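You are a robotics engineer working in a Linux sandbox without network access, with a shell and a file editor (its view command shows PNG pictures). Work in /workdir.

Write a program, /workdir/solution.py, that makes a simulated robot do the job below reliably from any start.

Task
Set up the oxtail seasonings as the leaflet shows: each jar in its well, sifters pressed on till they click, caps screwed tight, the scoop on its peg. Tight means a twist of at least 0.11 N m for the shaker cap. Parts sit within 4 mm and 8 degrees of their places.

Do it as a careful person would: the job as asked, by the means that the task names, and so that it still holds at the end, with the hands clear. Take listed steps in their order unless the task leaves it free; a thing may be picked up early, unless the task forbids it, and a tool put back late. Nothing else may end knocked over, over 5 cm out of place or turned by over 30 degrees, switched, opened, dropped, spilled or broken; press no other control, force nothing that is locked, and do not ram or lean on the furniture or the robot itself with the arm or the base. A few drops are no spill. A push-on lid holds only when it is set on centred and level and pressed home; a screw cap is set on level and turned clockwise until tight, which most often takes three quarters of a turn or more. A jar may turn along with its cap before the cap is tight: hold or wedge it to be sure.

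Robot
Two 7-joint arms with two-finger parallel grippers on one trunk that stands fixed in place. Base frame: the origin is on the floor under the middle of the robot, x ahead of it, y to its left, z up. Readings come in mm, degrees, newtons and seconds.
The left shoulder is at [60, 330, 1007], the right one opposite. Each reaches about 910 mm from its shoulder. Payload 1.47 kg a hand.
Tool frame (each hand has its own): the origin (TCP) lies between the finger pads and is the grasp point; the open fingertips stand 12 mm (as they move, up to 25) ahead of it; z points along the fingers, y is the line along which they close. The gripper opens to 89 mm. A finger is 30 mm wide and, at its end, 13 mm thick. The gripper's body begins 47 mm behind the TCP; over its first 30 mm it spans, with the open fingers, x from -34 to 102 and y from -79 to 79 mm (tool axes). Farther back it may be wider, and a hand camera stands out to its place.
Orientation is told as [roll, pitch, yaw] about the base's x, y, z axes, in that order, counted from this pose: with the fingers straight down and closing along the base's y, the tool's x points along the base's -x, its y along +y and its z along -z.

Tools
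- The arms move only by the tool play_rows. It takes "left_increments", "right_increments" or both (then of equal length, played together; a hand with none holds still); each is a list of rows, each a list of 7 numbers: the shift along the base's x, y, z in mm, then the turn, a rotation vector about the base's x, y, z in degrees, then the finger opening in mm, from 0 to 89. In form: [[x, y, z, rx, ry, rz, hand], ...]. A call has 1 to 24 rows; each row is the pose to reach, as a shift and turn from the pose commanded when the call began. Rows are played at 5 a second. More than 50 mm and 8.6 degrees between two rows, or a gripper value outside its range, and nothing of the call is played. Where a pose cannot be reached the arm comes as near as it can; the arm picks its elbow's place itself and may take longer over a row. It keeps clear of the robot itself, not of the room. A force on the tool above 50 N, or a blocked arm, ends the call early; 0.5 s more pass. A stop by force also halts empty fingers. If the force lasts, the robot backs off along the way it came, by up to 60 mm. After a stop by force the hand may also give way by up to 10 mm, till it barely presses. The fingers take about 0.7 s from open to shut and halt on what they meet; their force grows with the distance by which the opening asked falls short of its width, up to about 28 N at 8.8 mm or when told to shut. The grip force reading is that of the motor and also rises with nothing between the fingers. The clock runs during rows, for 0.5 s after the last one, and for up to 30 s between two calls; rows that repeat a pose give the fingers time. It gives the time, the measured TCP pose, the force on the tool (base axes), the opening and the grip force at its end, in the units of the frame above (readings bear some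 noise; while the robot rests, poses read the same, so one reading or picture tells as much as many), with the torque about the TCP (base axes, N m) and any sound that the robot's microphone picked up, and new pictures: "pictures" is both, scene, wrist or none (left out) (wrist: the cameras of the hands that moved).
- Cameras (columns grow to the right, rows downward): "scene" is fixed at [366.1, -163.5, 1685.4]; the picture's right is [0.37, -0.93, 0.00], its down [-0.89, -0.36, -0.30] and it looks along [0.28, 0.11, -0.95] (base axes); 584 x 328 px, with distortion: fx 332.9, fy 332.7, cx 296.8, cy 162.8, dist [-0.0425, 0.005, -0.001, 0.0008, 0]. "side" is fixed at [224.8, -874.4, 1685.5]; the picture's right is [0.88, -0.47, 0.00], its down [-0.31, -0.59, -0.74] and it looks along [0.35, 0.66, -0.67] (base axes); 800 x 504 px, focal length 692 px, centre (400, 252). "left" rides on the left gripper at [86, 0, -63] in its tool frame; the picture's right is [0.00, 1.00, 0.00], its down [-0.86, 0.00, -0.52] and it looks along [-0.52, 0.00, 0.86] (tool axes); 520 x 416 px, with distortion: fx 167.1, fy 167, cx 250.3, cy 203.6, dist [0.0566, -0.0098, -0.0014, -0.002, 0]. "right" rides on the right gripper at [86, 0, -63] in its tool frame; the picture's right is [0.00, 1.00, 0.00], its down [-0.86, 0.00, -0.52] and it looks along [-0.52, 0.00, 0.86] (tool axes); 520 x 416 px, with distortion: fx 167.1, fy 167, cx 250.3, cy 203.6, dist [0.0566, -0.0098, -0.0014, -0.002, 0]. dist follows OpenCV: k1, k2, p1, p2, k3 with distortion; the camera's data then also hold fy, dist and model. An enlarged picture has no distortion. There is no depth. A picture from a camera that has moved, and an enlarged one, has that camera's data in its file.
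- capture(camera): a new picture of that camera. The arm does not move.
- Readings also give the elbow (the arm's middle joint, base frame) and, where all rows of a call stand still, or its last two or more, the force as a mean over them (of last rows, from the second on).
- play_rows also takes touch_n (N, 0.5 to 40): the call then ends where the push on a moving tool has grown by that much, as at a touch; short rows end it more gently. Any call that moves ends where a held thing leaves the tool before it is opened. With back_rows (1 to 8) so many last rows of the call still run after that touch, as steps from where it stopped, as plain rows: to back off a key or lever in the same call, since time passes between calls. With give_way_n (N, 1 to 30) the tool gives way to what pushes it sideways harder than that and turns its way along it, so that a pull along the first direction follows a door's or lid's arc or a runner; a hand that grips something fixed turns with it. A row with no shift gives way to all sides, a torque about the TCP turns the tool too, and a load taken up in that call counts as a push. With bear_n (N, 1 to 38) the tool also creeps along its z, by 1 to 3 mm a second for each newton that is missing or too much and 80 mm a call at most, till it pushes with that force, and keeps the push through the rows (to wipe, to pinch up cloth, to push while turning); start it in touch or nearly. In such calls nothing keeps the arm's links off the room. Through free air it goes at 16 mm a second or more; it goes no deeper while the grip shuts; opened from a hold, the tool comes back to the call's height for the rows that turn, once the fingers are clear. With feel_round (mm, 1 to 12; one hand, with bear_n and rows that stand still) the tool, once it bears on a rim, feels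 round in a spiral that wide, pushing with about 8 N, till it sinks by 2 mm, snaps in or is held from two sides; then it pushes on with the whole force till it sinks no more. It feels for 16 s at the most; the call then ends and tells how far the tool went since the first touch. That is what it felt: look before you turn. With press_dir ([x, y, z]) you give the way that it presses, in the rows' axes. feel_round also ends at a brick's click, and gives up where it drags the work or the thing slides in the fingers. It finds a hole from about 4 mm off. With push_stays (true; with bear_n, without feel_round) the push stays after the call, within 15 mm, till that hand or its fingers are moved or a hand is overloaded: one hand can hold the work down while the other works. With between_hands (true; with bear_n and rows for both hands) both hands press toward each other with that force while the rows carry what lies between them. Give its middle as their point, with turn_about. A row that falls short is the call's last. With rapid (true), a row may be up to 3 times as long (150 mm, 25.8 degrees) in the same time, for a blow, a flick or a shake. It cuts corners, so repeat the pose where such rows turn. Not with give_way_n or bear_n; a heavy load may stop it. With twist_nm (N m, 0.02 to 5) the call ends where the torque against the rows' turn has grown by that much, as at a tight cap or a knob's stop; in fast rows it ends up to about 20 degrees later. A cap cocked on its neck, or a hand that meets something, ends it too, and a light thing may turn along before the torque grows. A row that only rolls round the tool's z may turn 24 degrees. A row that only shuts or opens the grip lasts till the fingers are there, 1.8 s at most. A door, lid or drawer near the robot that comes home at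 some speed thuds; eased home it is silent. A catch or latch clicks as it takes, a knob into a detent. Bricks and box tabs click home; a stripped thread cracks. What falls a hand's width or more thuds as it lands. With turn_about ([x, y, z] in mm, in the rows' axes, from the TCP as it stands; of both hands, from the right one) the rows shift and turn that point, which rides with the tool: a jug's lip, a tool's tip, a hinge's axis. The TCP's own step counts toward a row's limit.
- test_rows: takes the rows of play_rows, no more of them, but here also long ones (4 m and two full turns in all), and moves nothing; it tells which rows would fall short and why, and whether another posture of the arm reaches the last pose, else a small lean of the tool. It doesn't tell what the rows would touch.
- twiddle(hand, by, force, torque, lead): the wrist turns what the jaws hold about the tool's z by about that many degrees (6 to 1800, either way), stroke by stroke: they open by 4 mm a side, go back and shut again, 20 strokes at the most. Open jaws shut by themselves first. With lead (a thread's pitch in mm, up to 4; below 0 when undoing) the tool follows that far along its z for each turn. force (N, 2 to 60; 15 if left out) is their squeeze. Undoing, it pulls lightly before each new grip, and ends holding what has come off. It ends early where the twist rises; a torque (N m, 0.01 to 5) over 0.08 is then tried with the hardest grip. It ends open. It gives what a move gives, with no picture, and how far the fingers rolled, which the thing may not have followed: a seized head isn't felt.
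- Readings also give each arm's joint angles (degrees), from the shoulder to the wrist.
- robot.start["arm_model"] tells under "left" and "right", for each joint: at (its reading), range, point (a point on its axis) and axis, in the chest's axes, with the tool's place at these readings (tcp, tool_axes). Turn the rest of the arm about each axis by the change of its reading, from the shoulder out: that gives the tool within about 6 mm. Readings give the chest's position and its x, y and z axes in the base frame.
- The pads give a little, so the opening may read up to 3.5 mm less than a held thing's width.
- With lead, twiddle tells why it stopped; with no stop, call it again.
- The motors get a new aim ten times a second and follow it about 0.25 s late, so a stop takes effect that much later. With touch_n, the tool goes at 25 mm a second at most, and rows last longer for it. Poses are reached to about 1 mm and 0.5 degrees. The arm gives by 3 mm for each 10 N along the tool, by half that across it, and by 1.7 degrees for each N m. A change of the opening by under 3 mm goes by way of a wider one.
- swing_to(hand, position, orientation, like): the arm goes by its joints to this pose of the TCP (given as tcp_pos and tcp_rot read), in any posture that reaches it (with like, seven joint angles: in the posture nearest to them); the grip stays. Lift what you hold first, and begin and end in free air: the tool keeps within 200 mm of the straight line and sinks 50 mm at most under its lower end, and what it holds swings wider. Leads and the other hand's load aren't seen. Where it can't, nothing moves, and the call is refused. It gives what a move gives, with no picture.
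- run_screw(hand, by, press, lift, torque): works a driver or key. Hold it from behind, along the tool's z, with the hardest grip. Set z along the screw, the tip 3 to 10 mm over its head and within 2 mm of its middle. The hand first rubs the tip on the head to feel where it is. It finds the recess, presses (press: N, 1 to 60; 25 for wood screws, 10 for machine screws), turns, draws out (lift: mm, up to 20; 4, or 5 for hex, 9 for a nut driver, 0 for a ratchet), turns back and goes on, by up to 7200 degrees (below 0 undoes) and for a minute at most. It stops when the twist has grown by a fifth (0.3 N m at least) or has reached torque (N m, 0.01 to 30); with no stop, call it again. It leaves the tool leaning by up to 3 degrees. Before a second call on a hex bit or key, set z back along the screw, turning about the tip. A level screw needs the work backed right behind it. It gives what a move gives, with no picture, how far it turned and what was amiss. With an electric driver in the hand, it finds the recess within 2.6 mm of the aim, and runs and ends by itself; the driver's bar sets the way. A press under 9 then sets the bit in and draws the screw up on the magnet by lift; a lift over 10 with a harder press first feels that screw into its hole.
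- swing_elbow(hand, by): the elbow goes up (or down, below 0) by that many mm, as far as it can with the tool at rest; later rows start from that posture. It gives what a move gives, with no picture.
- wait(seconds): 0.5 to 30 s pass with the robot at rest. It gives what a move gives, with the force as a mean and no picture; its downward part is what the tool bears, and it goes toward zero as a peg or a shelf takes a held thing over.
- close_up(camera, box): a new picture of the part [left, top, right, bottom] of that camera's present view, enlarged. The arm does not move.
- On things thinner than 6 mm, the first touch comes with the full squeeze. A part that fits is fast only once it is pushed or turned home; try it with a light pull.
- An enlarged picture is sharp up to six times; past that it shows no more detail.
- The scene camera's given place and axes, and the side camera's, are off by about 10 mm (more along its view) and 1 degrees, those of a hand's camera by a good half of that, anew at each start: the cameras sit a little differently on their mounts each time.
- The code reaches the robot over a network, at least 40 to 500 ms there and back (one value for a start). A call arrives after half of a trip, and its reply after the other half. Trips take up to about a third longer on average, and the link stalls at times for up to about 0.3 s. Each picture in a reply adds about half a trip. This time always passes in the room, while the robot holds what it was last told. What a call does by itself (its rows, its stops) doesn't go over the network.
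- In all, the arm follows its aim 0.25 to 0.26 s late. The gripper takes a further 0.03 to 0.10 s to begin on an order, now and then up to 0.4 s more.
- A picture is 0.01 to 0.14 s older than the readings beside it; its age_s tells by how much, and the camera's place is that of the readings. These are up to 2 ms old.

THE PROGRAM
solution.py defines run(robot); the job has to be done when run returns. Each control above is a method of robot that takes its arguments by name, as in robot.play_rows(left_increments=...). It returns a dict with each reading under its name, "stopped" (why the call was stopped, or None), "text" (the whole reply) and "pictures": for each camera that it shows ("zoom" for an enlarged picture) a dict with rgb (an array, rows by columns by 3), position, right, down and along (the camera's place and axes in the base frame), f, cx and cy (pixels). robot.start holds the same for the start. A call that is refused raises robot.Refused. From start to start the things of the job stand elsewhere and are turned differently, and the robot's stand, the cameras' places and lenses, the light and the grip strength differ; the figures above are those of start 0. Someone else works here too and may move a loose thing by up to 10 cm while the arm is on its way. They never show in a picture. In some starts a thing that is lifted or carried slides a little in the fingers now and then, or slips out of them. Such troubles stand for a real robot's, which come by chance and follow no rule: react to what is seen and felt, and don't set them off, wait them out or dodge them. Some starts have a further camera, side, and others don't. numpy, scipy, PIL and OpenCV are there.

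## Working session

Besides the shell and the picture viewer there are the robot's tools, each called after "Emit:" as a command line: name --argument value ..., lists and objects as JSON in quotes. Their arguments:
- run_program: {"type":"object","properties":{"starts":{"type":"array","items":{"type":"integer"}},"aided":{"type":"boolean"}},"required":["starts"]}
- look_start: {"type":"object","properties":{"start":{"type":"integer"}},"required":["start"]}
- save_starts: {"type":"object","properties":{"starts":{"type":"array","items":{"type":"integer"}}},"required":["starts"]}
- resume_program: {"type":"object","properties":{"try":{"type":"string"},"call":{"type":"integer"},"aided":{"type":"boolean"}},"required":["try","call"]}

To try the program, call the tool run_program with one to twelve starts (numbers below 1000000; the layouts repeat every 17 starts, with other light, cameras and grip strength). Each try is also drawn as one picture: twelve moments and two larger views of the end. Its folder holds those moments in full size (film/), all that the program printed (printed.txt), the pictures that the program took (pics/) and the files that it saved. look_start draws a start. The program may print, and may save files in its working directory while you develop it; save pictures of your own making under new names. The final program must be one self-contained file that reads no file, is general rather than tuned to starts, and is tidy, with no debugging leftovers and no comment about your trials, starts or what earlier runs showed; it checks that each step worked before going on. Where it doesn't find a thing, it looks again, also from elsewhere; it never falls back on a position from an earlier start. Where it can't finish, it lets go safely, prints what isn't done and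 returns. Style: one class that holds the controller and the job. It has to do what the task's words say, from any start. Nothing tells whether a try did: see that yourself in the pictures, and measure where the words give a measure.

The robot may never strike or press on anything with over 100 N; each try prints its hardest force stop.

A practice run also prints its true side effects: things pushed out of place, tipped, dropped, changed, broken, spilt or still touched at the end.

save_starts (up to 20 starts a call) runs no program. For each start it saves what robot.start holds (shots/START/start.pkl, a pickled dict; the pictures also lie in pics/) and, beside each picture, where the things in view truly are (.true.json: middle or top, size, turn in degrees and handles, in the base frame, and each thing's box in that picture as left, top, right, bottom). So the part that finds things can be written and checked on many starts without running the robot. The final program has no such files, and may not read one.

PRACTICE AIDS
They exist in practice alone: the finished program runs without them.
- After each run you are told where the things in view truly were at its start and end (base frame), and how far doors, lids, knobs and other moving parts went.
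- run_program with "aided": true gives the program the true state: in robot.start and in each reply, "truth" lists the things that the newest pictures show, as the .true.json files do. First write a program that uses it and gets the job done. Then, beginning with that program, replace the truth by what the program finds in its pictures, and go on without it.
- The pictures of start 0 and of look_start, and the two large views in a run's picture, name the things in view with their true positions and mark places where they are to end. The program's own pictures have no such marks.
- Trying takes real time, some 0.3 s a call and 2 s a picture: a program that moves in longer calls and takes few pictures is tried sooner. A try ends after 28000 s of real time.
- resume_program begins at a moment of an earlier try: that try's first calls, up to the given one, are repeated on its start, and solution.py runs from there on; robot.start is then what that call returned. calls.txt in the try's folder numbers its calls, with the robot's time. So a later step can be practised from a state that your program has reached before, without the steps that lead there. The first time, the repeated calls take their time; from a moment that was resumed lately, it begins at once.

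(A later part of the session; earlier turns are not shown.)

```bash
cd /workdir && sed -n 520,860p src/z_job.py
```

```text
            self.upset.add(KINDS[name])
            self.set_fingers(hand, width + GAPE)
            self.back_off(hand)
            return False
        self.held, self.in_hand = name, inverse(self.tool(hand)) @ seen
        self.in_hand[1, 3] = inverse(grip)[1, 3]
        self.in_hand[:3, :3] = inverse(grip)[:3, :3]
        return True

    def hand_over(self, giver):
        """Passes a thing that is held the wrong way up to the other hand; gives the hand that then has it."""
        name, taker, width = self.held, OTHER[giver], self.held_width()
        model = MODELS[KINDS[name]]
        self.opening[taker] = WIDTHS[KINDS[name]] + GAPE
        for pose, grip in self.meetings(giver)[:12:4]:
            goals = {giver: self.holding_at(pose), taker: pose @ grip @ shift(z=-60)}
            ready = {hand: hanging(shift(y=120 * SIDES[hand]) @ goal) for hand, goal in goals.items()}
            met = (all(self.travel(hand, ready[hand]) for hand in goals) and self.still_holds(giver)
                   and all(self.slide(hand, goals[hand], 25.0) and self.arrived(hand, goals[hand]) for hand in goals))
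            passed = False
            if self.still_holds(giver) and met:
                pose = self.tool(giver) @ self.in_hand
                view = self.look_at(taker, name, pose, 22)
                view['screens'] = [view['screens'][0], (self.tool(giver), finger_boxes(width))]
                seeds = search(view, model, [pose], grid(2.0, 12, 12, 12), 1.5)
                seen, share = polish([view], model, seeds, (3, 3, 3, 2, 2, 2))[0]
                passed = self.grasp(name, taker, grip, seen if share > ENOUGH_EDGES else pose)
            if passed:
                self.set_fingers(giver, width + GAPE)
                self.back_off(giver)
            for hand in (giver, taker) if passed else (taker, giver):
                if self.aim[hand][2, 2] > -0.99 and self.aim[hand][2, 3] > MEETING[2] - 80:
                    self.slide(hand, ready[hand], 25.0)
            if passed or not self.held:
                break
        holder = taker if self.held and not self.opening[taker] else giver
        self.park(OTHER[holder])
        return holder

    def still_holds(self, hand):
        if self.held and self.now[hand + '_width'] < 5:
            self.upset.add(KINDS[self.held])
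            self.held = None
            self.slide(hand, shift(z=40) @ self.aim[hand], trust=1.0)
        return self.held is not None

    def holding_at(self, pose):
        """The tool pose that brings the held thing to this pose."""
        return pose @ inverse(self.in_hand)

    def height_over(self, hand, place):
        return (self.tool(hand) @ self.in_hand)[2, 3] - place[2, 3]

    def overhang(self):
        """How far the fingertips stand out below the held thing's foot."""
        return max(0.0, -carry(inverse(self.in_hand), hand_skin(self.held_width()))[:, 2].min())

    def hover(self, hand, place, height):
        """Holds the thing steady at a height over a place, having seen how it lies in the fingers."""
        goal = within_reach(self.shoulder[hand], self.holding_at(shift(z=height + 22) @ place))
        there = self.travel(hand, goal)
        if not (self.still_holds(hand) and there):
            return False
        self.measure_held(hand)
        if stretch(self.shoulder[hand], self.holding_at(shift(z=height) @ place)) > STRETCH + 6:
            return False
        for rise in (12, 5, 0):
            goal = self.holding_at(shift(z=height + rise) @ place)
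            if not (self.slide(hand, goal, touch_n=3) and self.still_holds(hand)):
                return False
        return self.arrived(hand, goal)

    def sink(self, hand, place, push):
        """Lowers the held thing toward a place until it touches; gives how far short it stays."""
        self.slide(hand, self.holding_at(shift(z=-7) @ place), 4.0, touch_n=push)
        return self.height_over(hand, place)

    def feel_in(self, hand, force):
        """Feels round for the way in and pushes home, then takes the push off again."""
        self.play(hand, [self.aim[hand]] * 3, bear_n=force, feel_round=5, press_dir=DOWN)
        if self.now[hand + '_force'][2] > 2:
            self.play(hand, [shift(z=min(self.now[hand + '_force'][2] / 1.6, 15)) @ self.aim[hand]] * 3)

    def let_go(self, hand):
        self.set_fingers(hand, self.held_width() + GAPE - 4)
        self.held = None
        self.back_off(hand)

    def confirm(self, hand, name, place):
        """Notes where a thing now is; True if a picture shows it within 3 mm and 5 degrees of its place."""
        place = self.things[name] = upright(place[:3, 3], heading(place[:3, 0]))
        seen = None
        for turn in (None, 130, 200):
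            if turn is None or self.travel(hand, self.lookout(hand, carry(place, 20 * Z), turn, -12, 160)):
                pose = self.examine(hand, name, place, 6, 6)
                if pose is not None:
                    seen = self.things[name] = pose
                    if distance(seen, place) < 3 and np.linalg.norm(turn_between(seen, place)) < 5:
                        return True
        if seen is None:
            self.upset.add(KINDS[name])
            del self.things[name]
        return False

    def set_down(self, hand):
        """Stands the held thing on a free spot of the table, or failing that lays it there as it is held."""
        name, tried = self.held, []
        while self.still_holds(hand) and len(tried) < 4:
            place = self.free_place(name, hand, inverse(self.in_hand), tried)
            if place is None:
                break
            if (self.hover(hand, place, 6 + self.overhang()) and self.sink(hand, place, 3) < 4 + self.overhang()
                    and self.still_holds(hand)):
                self.let_go(hand)
                self.confirm(hand, name, place)
            tried.append(place)
        if self.still_holds(hand):
            self.upset.add(KINDS[name])
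            for _, place in self.free_spots(name)[:3]:
                over = tool_pose(place[:3, 3] + 130 * Z, heading(place[:3, 3] - self.shoulder[hand]) + 180)
                if self.travel(hand, over):
                    break
            self.slide(hand, shift(z=self.table + 15 - self.aim[hand][2, 3]) @ self.aim[hand], 5.0, touch_n=3)
            if self.still_holds(hand):
                self.let_go(hand)

    def put_aside(self, name):
        """Stands a thing on a free spot from which it can be taken better."""
        _, plan = self.plan(name)
        if plan is None:
            return False
        hand, grip, source, _ = plan
        if self.take(name, hand, grip, source):
            for _ in range(2):
                if self.held and self.free_place(name, hand, inverse(self.in_hand)) is None:
                    hand = self.hand_over(hand)
            self.set_down(hand)
        return True

    # ------------------------------------------------------------ the steps
    # Each seat_ method begins with the thing held just over its place and tells whether it went home.

    def seat_jar(self, hand, place):
        if self.sink(hand, place, 6) > 4 and self.still_holds(hand):
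            self.feel_in(hand, 8)
        return self.height_over(hand, place) < 8

    def seat_sifter(self, hand, place):
        self.sink(hand, place, 3)
        if not self.clicked() and self.still_holds(hand):
            self.feel_in(hand, 20)
        return self.clicked() or distance(self.tool(hand) @ self.in_hand, place) < 3.5

    def seat_cap(self, hand, place):
        """Hooks the tilted cap's low edge over the sifter, which draws the jar's neck in line, then levels it."""
        low_side = unit((self.shoulder[hand] - place[:3, 3]) * (1, 1, 0))

        def at(aside, tilt, height):
            foot = place[:3, 3] + aside * low_side + (ENTRY['cap'] + height) * Z
            return self.holding_at(frame(foot, tilt * np.cross(Z, low_side)) @ frame(-place[:3, 3]) @ place)

        way = [at(6, HOOK_TILT, 1.5), at(-3.5, HOOK_TILT, 1.5), at(-3.5, 0, -5), at(0, 0, -8)]
        hooked = (self.slide(hand, at(6, HOOK_TILT, 14)) and self.slide(hand, at(6, HOOK_TILT, 7), touch_n=3)
                  and self.follow(hand, [pose for a, b in zip([self.aim[hand]] + way, way)
                                         for pose in steps(a, b, 2.0, 2.0)], 0.0, touch_n=4))
        return hooked and self.height_over(hand, place) < ENTRY['cap'] - 4 and self.sink(hand, place, 4) < 8

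    def seat_scoop(self, hand, place):
        """Lowers the scoop over its peg, trying to either side where the handle meets a rib."""
        for aside in (0, 1.4, -1.4, 2.2, -2.2):
            aimed = place @ shift(y=aside)
            if aside:
                self.slide(hand, self.holding_at(shift(z=9) @ aimed), 4.0)
            short = self.sink(hand, aimed, 3)
            if not 3.8 < short - self.overhang() < 9 or not self.still_holds(hand):
                return short - self.overhang() <= 3.8
        return False

    def seat(self, hand, place):
        """Brings the held thing home, lifting it and looking anew where it meets an edge."""
        kind = KINDS[self.held]
        method = dict(jar=self.seat_jar, sifter=self.seat_sifter, cap=self.seat_cap, scoop=self.seat_scoop)[kind]
        self.sounds = ''
        for nudge in ((0, 0), (0, 0), (0, 1.2), (0, -1.2), (1.2, 0), (-1.2, 0)):
            if kind == 'sifter' and self.overhang() > 2:
                break
            aimed = shift(*nudge) @ place
            home = self.hover(hand, aimed, ENTRY[kind] + (14 if kind == 'cap' else 4)) and method(hand, aimed)
            if not self.still_holds(hand):
                return False
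            if home:
                self.let_go(hand)
                return True
            self.slide(hand, shift(z=ENTRY[kind] + 12 - min(self.height_over(hand, place), ENTRY[kind]))
                       @ self.aim[hand], 6.0)
        self.set_down(hand)
        return False

    def put(self, name, jar=None):
        """Takes a thing to its place, trying again from wherever it ends up."""
        for _ in range(8):
            if self.missing():
                self.survey()
            if name not in self.things:
                continue
            _, plan = self.plan(name, self.places(name, jar), *self.cargo(jar))
            if plan is None:
                if not self.put_aside(name):
                    return False
                continue
            hand, grip, source, place = plan
            if not (self.take(name, hand, grip, source) and self.seat(hand, place)):
                continue
            if not self.confirm(hand, name, place):
                if not self.clicked():
                    continue
                self.things[name] = place
            self.placed.add(name)
            return True
        return False

    def press_on(self, sifter):
        """Presses a sifter that sits on its neck with the shut fingertips, unless it has clicked already."""
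        if self.clicked():
            return True
        top = self.things[sifter] @ shift(z=SIFTER_HEIGHT)
        options = [(abs(pitch) / 3 + strain, hand, pose @ grip)
                   for hand, pitch in itertools.product(SIDES, PITCHES) for grip in [low_grip(0, pitch, 0, 0)]
                   for strain, pose in [self.stance(hand, sifter, alike('sifter', top), grip, 25, *self.placed)]]
        cost, hand, touching = min(options, key=lambda option: option[0])
        self.call_up(hand)
        self.opening[hand] = 0.0
        if cost == np.inf or not self.travel(hand, shift(z=25) @ touching):
            return False
        self.slide(hand, shift(z=10) @ touching)
        self.slide(hand, shift(z=-5) @ touching, 3.0, touch_n=3)
        for force in (15, 30):
            if not self.clicked():
                self.play(hand, [self.aim[hand]] * 10, bear_n=force, press_dir=DOWN)
        self.slide(hand, shift(z=60) @ touching)
        self.slide(hand, shift(z=70) @ touching)
        return self.clicked()

    def strokes(self, cap):
        """The hand, the grip and the spins of the best clockwise stroke on a cap."""
        best, obstacles = (-np.inf, None), self.obstacles(*self.cargo(cap))
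        for hand, pitch in itertools.product(SIDES, (0, -5, -10, -15, -20, -25)):
            grip, centre = grips('cap', pitch)[0][1], self.things[cap][:3, 3]
            middle = heading(centre - self.shoulder[hand]) + 180
            spins = [middle]
            while len(spins) < 21 and all(self.strain(hand, [upright(centre, spin) @ grip], 46 + GAPE, obstacles) < 14
                                          for spin in (spins[0] + 6, spins[-1] - 6)):
                spins = [spins[0] + 6] + spins + [spins[-1] - 6]
            merit = len(spins) - abs(pitch) / 8 + 2 * (self.aim[hand][0, 3] > 400)
            if len(spins) > 4 and merit > best[0]:
                best = (merit, (hand, grip, spins))
        return best[1]

    def screw_tight(self, cap):
        """Turns a cap that sits on its neck, stroke by stroke, until it twice refuses to go on."""
        plan = self.strokes(cap)
        if plan is None:
            return False
        hand, grip, spins = plan
        centre = self.things[cap][:3, 3]

        def at(spin, sunk):
            return upright(centre - sunk * Z, spin) @ grip

        self.call_up(hand)
        self.opening[hand] = WIDTHS['cap'] + GAPE - 2
        if not (self.travel(hand, at(spins[0], 0) @ shift(z=-50)) and self.slide(hand, at(spins[0], 0) @ shift(z=-25))
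                and self.slide(hand, at(spins[0], 0), touch_n=4)):
            return False
        turned, refusals = 0.0, 0
        while turned < 1100 and refusals < 2:
            self.set_fingers(hand, 0)
            if not self.closed_on(hand, WIDTHS['cap']):
                break
            way = spins[1:] if not refusals else np.arange(spins[0] - 2, spins[0] - 41, -2)
            free = self.follow(hand, [at(spin, 1.5 + (spins[0] - spin) / 120) for spin in way], 0.0, twist_nm=0.25)
            stroke = (spins[0] - tool_angles(self.tool(hand))[0] + 20) % 360 - 20
            turned += stroke
            refusals = 0 if free else refusals + 1
            self.set_fingers(hand, WIDTHS['cap'] + GAPE - 2)
            if refusals < 2:
                self.follow(hand, [at(spin, 0) for spin in spins[::-1] if spin > spins[0] - stroke] or [at(spins[0], 0)])
        self.set_fingers(hand, WIDTHS['cap'] + GAPE - 2)
        self.back_off(hand)
        seen = self.examine(hand, cap, shift(z=CAP_TIGHT - CAP_LOOSE) @ self.things[cap], 6, 0, 3.0)
        if seen is not None:
            self.things[cap] = seen
        return refusals == 2 and turned > 200 and seen is not None

    def clear_the_way(self):
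        """Moves forward those things that no hand could take once the jars stand in the rack; gives the jars' order."""
        def blocked(name, jars):
            loose = dict(self.things)
            self.things.update({jar: self.places(jar)[0] for jar in jars})
            cost = self.plan(name)[0]
            self.things = loose
            return cost

        for name in SEARCH_ORDER:
            if KINDS[name] != 'jar' and name in self.things and blocked(name, WELLS) > blocked(name, ()) + 12:
                self.put_aside(name)
        if self.missing():
            self.survey()
        return min(itertools.permutations(WELLS), key=lambda jars: blocked(jars[0], ()) + blocked(jars[1], jars[:1]))

    def work(self):
        """Does the steps in their order; gives what is left undone, if anything."""
        if not self.get_bearings():
            return 'everything: the rack was not found'
        if not self.survey():
            return 'everything: not found: ' + ', '.join(self.missing())
        for jar in self.clear_the_way():
            if not self.put(jar):
                return f'the {jar} jar in its well, and all later steps'
        for jar in WELLS:
            sifter = min((name for name in KINDS if KINDS[name] == 'sifter' and name not in self.placed),
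                         key=lambda name: self.plan(name, self.places(name, jar), jar)[0] if name in self.things else 0)
            if not (self.put(sifter, jar) and self.press_on(sifter)):
                return f'the sifter on the {jar} jar, and all later steps'
        for jar, cap in CAP_OF.items():
            if not (self.put(cap, jar) and self.screw_tight(cap)):
                return f'the {cap} cap tight on the {jar} jar, and all later steps'
        if not self.put('scoop'):
            return 'the scoop on its peg'
        return None

    def run(self):
        undone = self.work()
        self.park(*SIDES)
        print('Not done: ' + undone if undone else 'All steps are done.')


def run(robot):
    Job(robot).run()
```

```bash
cd /workdir && cat src/a_geom.py src/b_models.py src/e_plan.py src/f_room.py
```

```text
import contextlib
import functools
import itertools

import cv2
import numpy as np
from scipy.optimize import least_squares
from scipy.spatial.transform import Rotation

X, Y, Z = np.eye(3)


# ---------------------------------------------------------------- poses (4 x 4, mm, degrees)

def frame(position=(0, 0, 0), rotvec=(0, 0, 0)):
    pose = np.eye(4)
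    pose[:3, :3] = Rotation.from_rotvec(rotvec, degrees=True).as_matrix()
    pose[:3, 3] = position
    return pose


def shift(x=0.0, y=0.0, z=0.0):
    return frame((x, y, z))


def upright(position, yaw=0.0):
    return frame(position, (0, 0, yaw))


def inverse(pose):
    back = np.eye(4)
    back[:3, :3] = pose[:3, :3].T
    back[:3, 3] = -pose[:3, :3].T @ pose[:3, 3]
    return back


def carry(pose, points):
    return np.asarray(points, float) @ pose[:3, :3].T + pose[:3, 3]


def distance(start, end):
    return float(np.linalg.norm(end[:3, 3] - start[:3, 3]))


def turn_between(start, end):
    """Rotation vector, in the base frame, that turns the first pose into the second."""
    return Rotation.from_matrix(end[:3, :3] @ start[:3, :3].T).as_rotvec(degrees=True)


def wrap(angle, period=360.0):
    return (angle + period / 2) % period - period / 2


def heading(vector):
    return float(np.degrees(np.arctan2(vector[1], vector[0])))


def tilt_of(pose):
    return float(np.degrees(np.arccos(np.clip(pose[2, 2], -1, 1))))


def unit(vectors):
    return vectors / np.maximum(np.linalg.norm(vectors, axis=-1, keepdims=True), 1e-9)


# ---------------------------------------------------------------- wire models
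# An edge point is four vectors: its place, its direction and the normals of the two faces that meet there.

def line(start, end, face=Z, other=None, step=4.0):
    start, end = np.asarray(start, float), np.asarray(end, float)
    count = max(2, int(np.linalg.norm(end - start) / step))
    return np.array([[start + (end - start) * (k + 0.5) / count, unit(end - start), face,
                      face if other is None else other] for k in range(count)])


def ring(centre, radius, count, face=Z, wall=0.0, axes=(X, Y)):
    """A circle. It shows where its flat face does (if it has one) or its wall (1 outward, -1 inward)."""
    edges = []
    for angle in np.arange(count) * 2 * np.pi / count:
        out = np.cos(angle) * axes[0] + np.sin(angle) * axes[1]
        edges.append([centre + radius * out, np.cos(angle) * axes[1] - np.sin(angle) * axes[0],
                      wall * out if face is None else face, wall * out])
    return np.array(edges)


def box(low, high):
    return np.array([low, high], float)


def around(edges, turns):
    return np.concatenate([edges @ upright((0, 0, 0), 360.0 * k / turns)[:3, :3].T for k in range(turns)])


# Rack frame: origin on the table under the plate's middle, x from the scoop's ledge toward the wells.
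PLATE_TOP, BLOCK_TOP = 7.7, 35.9
WELLS = {'curry': (27.1, 44.0), 'allspice': (27.1, -44.0)}
PEG = (-40.3, -60.2)
JAR_HEIGHT, SIFTER_HEIGHT, CAP_HEIGHT, HANDLE_HEIGHT = 101.0, 9.0, 23.0, 12.0
# Scoop frame: origin under its middle, x from the bowl toward the hole.
HOLE_X, BOWL_X = 60.0, -50.5


def rack_model():
    front, step, back, half = -61.2, -7.1, 61.0, 82.1
    edges = [line((front, -half, PLATE_TOP), (front, half, PLATE_TOP)),
             line((step, -half, PLATE_TOP), (step, half, PLATE_TOP), -X),
             line((step, -half, BLOCK_TOP), (step, half, BLOCK_TOP)),
             line((back, -half, BLOCK_TOP), (back, half, BLOCK_TOP))]
    edges += [ring((step, y, 23.3), 8.0, 20, -X, axes=(Y, Z)) for y in (66.2, -22.3)]
    for side in (-1, 1):
        edges += [line((front, side * half, PLATE_TOP), (step, side * half, PLATE_TOP)),
                  line((step, side * half, BLOCK_TOP), (back, side * half, BLOCK_TOP)),
                  line((-10.5, side * 104.1, 2.2), (12.3, side * 104.1, 2.2))]
        edges += [line((x, side * 84, 2.2), (x, side * 104.1, 2.2)) for x in (-10.5, 12.3)]
    for x, y in WELLS.values():
        mouth = around(line((24.2, -20, 33.5), (24.2, 20, 33.5), -X), 4)
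        mouth[:, 0] += (x, y, 0)
        edges.append(mouth)
    walls = [((step, -half), (0.5, half)), ((54, -half), (back, half)), ((step, -17), (back, 17)),
             ((step, 71), (back, half)), ((step, -half), (back, -71))]
    return dict(edges=np.concatenate(edges), period=360.0,
                solids=[box(np.r_[low, 0] + 0.4, np.r_[high, BLOCK_TOP] - 0.4) for low, high in walls])


def jar_model():
    face = [line((23.3, -18.1, z), (23.3, 18.1, z), X, step=3) for z in (36.7, 61.9)]
    face += [line((23.3, y, 36.7), (23.3, y, 61.9), X, step=2) for y in (-18.1, 18.1)]
    face += [line((21.0, -16, 6.5), (21.0, 16, 6.5), X), line((20.75, -16, 77.8), (20.75, 16, 77.8), step=3)]
    return dict(edges=np.concatenate([around(np.concatenate(face), 4), ring(92.3 * Z, 14.8, 40)]),
                solids=[box((-14, -14, 79), (14, 14, 91))], period=90.0)


def sifter_model():
    top = SIFTER_HEIGHT * Z
    return dict(edges=np.concatenate([ring(top, 19.0, 48, Z, 1), ring(0.3 * Z, 19.0, 48, -Z, 1), ring(top, 2.1, 8),
                                      ring(0 * Z, 17.3, 48, -Z), ring(top - 1.5 * Z, 2.1, 8, -Z)]),
                tubes=[((0, 0), 19.0, 1, 8)], period=None)


def cap_model():
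    return dict(edges=np.concatenate([ring(23.2 * Z, 22.05, 48, Z, 1), ring(0 * Z, 22.9, 48, -Z, 1),
                                      ring(0 * Z, 19.9, 48, -Z)]),
                tubes=[((0, 0), 22.9, 2, 20)], period=None)


def scoop_model():
    half, end = 7.6, 69.4
    edges = [ring((BOWL_X, 0, 18.1), 17.9, 40), ring((BOWL_X, 0, 0), 17.9, 40, -Z)]
    for z, face in ((HANDLE_HEIGHT, Z), (0.2, -Z)):
        edges += [ring((HOLE_X, 0, z), 4.0, 12, face), line((end, -half, z), (end, half, z), face, X, step=2)]
        edges += [line((-28, side * half, z), (end, side * half, z), face, side * Y) for side in (-1, 1)]
    return dict(edges=np.concatenate(edges), period=360.0)


MODELS = dict(rack=rack_model(), jar=jar_model(), sifter=sifter_model(), cap=cap_model(), scoop=scoop_model())
MIDDLE = dict(jar=JAR_HEIGHT / 2, sifter=SIFTER_HEIGHT / 2, cap=CAP_HEIGHT / 2, scoop=HANDLE_HEIGHT / 2)
# How a fallen thing may lie: the step between its turns about the upright, and its turns about its own x.
ATTITUDES = dict(jar=(7.5, (0, 90)), sifter=(24, range(0, 181, 20)), cap=(20, range(0, 181, 18)),
                 scoop=(4, (0, 90, 180, 270)))


# ---------------------------------------------------------------- the arm's reach and the hand's shape

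SIDES = {'left': 1, 'right': -1}
OTHER = {'left': 'right', 'right': 'left'}
FINGERS_DOWN = frame(rotvec=(0, 180, 0))
WRIST_BACK, WRIST_OFFSET, STRETCH = 247.0, 76.0, 634.0
TWIST_RANGE = (8.0, 340.0)
OPEN = 89.0
BODY = [box((-22, -48, -55), (22, 48, -47)), box((-27, -52, -100), (27, 52, -55)),
        box((-37, -50, -190), (37, 50, -100)), box((-7, -84, -95), (7, 84, -47)),
        box((-54, -20, -127), (-27, 20, -78))]
CAMERA_BODY = [box((72, -14, -90), (104, 14, -54)), box((37, -6, -130), (75, 6, -88))]


def tool_pose(position, spin=0.0, pitch=0.0, roll=0.0):
    """A positive pitch points the fingers away from the camera's side; the pads stay upright unless it rolls."""
    pose = frame(position)
    pose[:3, :3] = Rotation.from_euler('ZYX', (spin, -pitch, roll), degrees=True).as_matrix()
    return pose @ FINGERS_DOWN


def tool_angles(pose):
    spin, pitch, roll = Rotation.from_matrix((pose @ FINGERS_DOWN)[:3, :3]).as_euler('ZYX', degrees=True)
    return np.array([spin, -pitch, roll])


def stretch(shoulder, pose):
    """Distance from the shoulder to the wrist that this tool pose needs."""
    x, y, z = carry(inverse(pose), shoulder)
    return np.hypot(np.hypot(x, y) - WRIST_OFFSET, z + WRIST_BACK)


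def twist(shoulder, pose):
    """Angle of the last joint, counted from its stop where the hand's camera faces the shoulder."""
    x, y, _ = carry(inverse(pose), shoulder)
    return np.sign(shoulder[1]) * heading((x, y)) % 360


def reachable(shoulder, pose):
    return stretch(shoulder, pose) < STRETCH and TWIST_RANGE[0] < twist(shoulder, pose) < TWIST_RANGE[1]


def within_reach(shoulder, pose):
    """The pose, drawn level toward the shoulder as far as the arm needs."""
    for _ in range(4):
        excess = stretch(shoulder, pose) - STRETCH
        if excess > 0:
            pose = frame(unit((shoulder - pose[:3, 3]) * (1, 1, 0)) * excess) @ pose
    return pose


def tip_depth(opening):
    """How far the fingertips stand ahead of the TCP."""
    return np.sqrt(55.0 ** 2 - (opening / 2 - 9) ** 2) - 30


def finger_boxes(opening):
    tip, gap = tip_depth(opening), opening / 2
    one = [box((-15, gap, tip - 38), (15, gap + 7, tip)), box((-10, gap, tip - 52), (10, gap + 13, tip - 8)),
           box((-10, gap, tip - 72), (10, gap + 29, tip - 48))]
    return one + [np.sort(part * (1, -1, 1), axis=0) for part in one]


def skin(boxes, pitch):
    """Points spread over the faces of boxes."""
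    points = []
    for low, high in boxes:
        grid = np.array(list(itertools.product(*[np.linspace(a, b, int((b - a) / pitch) + 2)
                                                 for a, b in zip(low, high)])))
        points.append(grid[(np.isclose(grid, low) | np.isclose(grid, high)).any(1)])
    return np.concatenate(points)


BODY_SKIN = skin(BODY + CAMERA_BODY, 13.0)


@functools.lru_cache(None)
def hand_skin(opening):
    return np.concatenate([skin(finger_boxes(opening), 9.0), BODY_SKIN])


# ---------------------------------------------------------------- what the hand must keep clear of
# A lump is a box (low corner, high corner) swollen sideways by a radius.

def lump(low, high, radius=0.0):
    return np.array(low, float), np.array(high, float), radius


def post(x, y, radius, height):
    return lump((x, y, 0), (x, y, height), radius)


LUMPS = {
    'rack': [lump((-61.2, -82.1, 0), (61, 82.1, PLATE_TOP - 5)), lump((-7.1, -82.1, 0), (61, 82.1, BLOCK_TOP - 3)),
             lump((-10.5, -104, 0), (12.3, 104, 5)), post(*PEG, 3, 25), lump((-53.2, -13, 0), (-27.4, -7, 10))],
    'jar': [lump((-21, -21, 0), (21, 21, 82), 2), post(0, 0, 19, JAR_HEIGHT)],
    'sifter': [post(0, 0, 19, SIFTER_HEIGHT)],
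    'cap': [post(0, 0, 23, CAP_HEIGHT)],
    'scoop': [lump((-35, -7.5, 0), (69.4, 7.5, HANDLE_HEIGHT)), post(BOWL_X, 0, 18, 18)],
    'leaflet': [lump((0, -212, 0), (140, 212, 300))],
}
# What a fallen thing may rest on, in the rack's frame.
FLOORS = [lump((-900, -900, -90), (900, 900, 0)), lump((-61.2, -82.1, 0), (61, 82.1, PLATE_TOP)),
          lump((-7.1, -82.1, 0), (61, 82.1, BLOCK_TOP))]


def bounds(lumps, margin=0.0):
    return [box(low - (radius, radius, 0) - margin, high + (radius, radius, 0) + margin) for low, high, radius in lumps]


def lump_distance(points, lumps):
    nearest = np.full(len(points), np.inf)
    for low, high, radius in lumps:
        x, y, z = np.maximum(low - points, points - high).T
        level = np.hypot(np.maximum(x, 0), np.maximum(y, 0)) + np.minimum(np.maximum(x, y), 0) - radius
        nearest = np.minimum(nearest, np.hypot(np.maximum(level, 0), np.maximum(z, 0))
                             + np.minimum(np.maximum(level, z), 0))
    return nearest


def clearance(points, obstacles, enough=40.0):
    """Least distance from the points to obstacles, given as (pose, lumps); no more than enough."""
    least = enough
    for pose, lumps in obstacles:
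        local = carry(inverse(pose), points)
        boxes = np.array(bounds(lumps, least))
        local = local[((local > boxes[:, 0].min(0)) & (local < boxes[:, 1].max(0))).all(1)]
        if len(local):
            least = min(least, lump_distance(local, lumps).min())
    return least


def lump_skin(lumps):
    points = []
    for low, high, radius in lumps:
        rim = ring(0 * Z, radius, 12 if radius > 3 else 1)[:, 0]
        points.append((skin([(low, high)], 10.0)[:, None] + rim).reshape(-1, 3))
    return np.unique(np.concatenate(points), axis=0)


# ---------------------------------------------------------------- ways to take hold

WIDTHS = {'jar': 46.0, 'sifter': 38.0, 'cap': 46.0, 'scoop': 15.0}
BOWL_WIDTH = 36.0
PITCHES = (0, -5, 5, -10, 10, -15, 15, -20, 20, -25, 25, -30, -35, -40, -45, -50)
# Turns that lay a thing on its top or side, each with how far below its middle its grips then count from.
OVERTURNS = {'jar': [(90 * Y, 54), (-90 * Y, 54)], 'scoop': [(90 * X, 6), (180 * X, 6), (-90 * X, 6)],
             'sifter': [(180 * X, 4.5), (90 * Y, 10), (-90 * Y, 10)],
             'cap': [(180 * X, 11.5), (90 * Y, 13), (-90 * Y, 13)]}


def low_grip(width, pitch, floor, rise, along=0.0, spin=0.0):
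    """A grip near the fingertips. Their lowest corner is floor above the thing's foot, and the pads
    meet the upright through the given place at most rise above that."""
    sine = np.sin(np.radians(pitch))
    x = np.sign(sine) * max(15 - rise / max(abs(sine), 1e-6), 0)
    height = floor + 15 * abs(sine) - x * sine
    return tool_pose((along, 0, height), spin, pitch) @ shift(-x, 0, -tip_depth(width))


def grips(kind, pitch):
    """Tool poses, in the thing's own frame, with which it can be put in its place; each with a cost."""
    if kind == 'jar':
        return [(0, tool_pose((0, 0, 68), 0, pitch))]
    if kind == 'sifter':
        return [(0, low_grip(WIDTHS[kind], pitch, 1.3, 2.0))]
    if kind == 'cap':
        return [(0, low_grip(WIDTHS[kind], pitch, 4.0, 5.0))]
    return [(cost + (spin == 0) * 2, low_grip(WIDTHS[kind], pitch, 3.0, 2.5, along, spin))
            for cost, along in ((0, -12.5), (2, 32)) for spin in (180, 0)]


def makeshift_grips(kind, pitch, tilt):
    """All grips that serve to move a thing aside, also when it lies on its top or side."""
    found = grips(kind, pitch)
    if MODELS[kind]['period'] is None:
        found += [(8 + abs(roll), frame(rotvec=roll * X) @ low_grip(WIDTHS[kind], pitch, MIDDLE[kind], 1.0))
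                  for roll in (0, 4, -4)]
    if tilt > 30:
        found += [(cost + 3, frame(MIDDLE[kind] * Z, turn) @ shift(z=-depth) @ grip)
                  for turn, depth in OVERTURNS[kind] for cost, grip in found]
    elif kind == 'scoop':
        found += [(3 + abs(skew) / 12, low_grip(BOWL_WIDTH, pitch, 3.0, 4.0, BOWL_X, spin + skew))
                  for spin in (180, 0) for skew in (0, -12, 12, -24, 24)]
    return found


def width_at(kind, grip):
    """How wide a thing is between the pads of this grip."""
    return BOWL_WIDTH if kind == 'scoop' and carry(grip, 24 * Z)[0] < -32 else WIDTHS[kind]


def alike(kind, pose):
    """The poses in which a thing of this kind lies just as in the given one."""
    period = MODELS[kind]['period'] or 15.0
    return [pose @ upright((0, 0, 0), yaw) for yaw in np.arange(0, 360, period)]


def awkwardness(shoulder, poses):
    """How near the arm comes to the end of its reach or of its last joint; infinite if it would pass one."""
    if not all(reachable(shoulder, pose) for pose in poses):
        return np.inf
    spare = STRETCH - max(stretch(shoulder, pose) for pose in poses)
    return max(0, 12 - spare) / 2 + max(0, abs(twist(shoulder, poses[0]) - 180) - 110) / 12


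def hanging(pose):
    """The pose with the fingers turned straight down, the shortest way."""
    turn = Rotation.align_vectors([-Z], [pose[:3, 2]])[0].as_rotvec(degrees=True)
    return nudged(pose, (0, 0, 0, *turn))


def blend(start, end, share):
    pose = frame(rotvec=turn_between(start, end) * share) @ start
    pose[:3, 3] = start[:3, 3] + (end[:3, 3] - start[:3, 3]) * share
    return pose


def steps(start, end, stride, turn=6.0):
    """Poses from just after start up to end, at most stride (mm) and turn (degrees) apart."""
    count = int(max(np.linalg.norm(end[:3, 3] - start[:3, 3]) / stride,
                    np.linalg.norm(turn_between(start, end)) / turn) - 1e-6) + 1
    return [blend(start, end, k / count) for k in range(1, count + 1)]


def arch(shoulder, start, goal, spin, height, back, stride, sag=None):
    """A way that rises to a height and draws back, crosses over while it spins by so much, and comes down.

    sag(pose) tells how much lower than a pose it should cross there.
    """
    angles = tool_angles(start)
    change = np.r_[spin, (tool_angles(goal) - angles)[1:]]
    first, last = (np.r_[pose[:2, 3] - (back, 0), height] for pose in (start, goal))
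    count = int(max(np.linalg.norm(last - first) / stride, np.linalg.norm(change) / 6.0)) + 1
    over = [within_reach(shoulder, tool_pose(first + (last - first) * k / count, *(angles + change * k / count)))
            for k in range(count + 1)]
    if sag:
        most = np.array([min(sag(over[0]), height - start[2, 3])] + [sag(pose) for pose in over[1:-1]]
                        + [min(sag(over[-1]), height - goal[2, 3])])
        over = [shift(z=-(most + 45 * np.abs(np.arange(count + 1) - k)).min()) @ pose for k, pose in enumerate(over)]
    corners = [start] + over + [goal]
    return [pose for a, b in zip(corners, corners[1:]) if not np.allclose(a, b, atol=1e-3)
            for pose in steps(a, b, 1.2 * stride, 6.5)]
```

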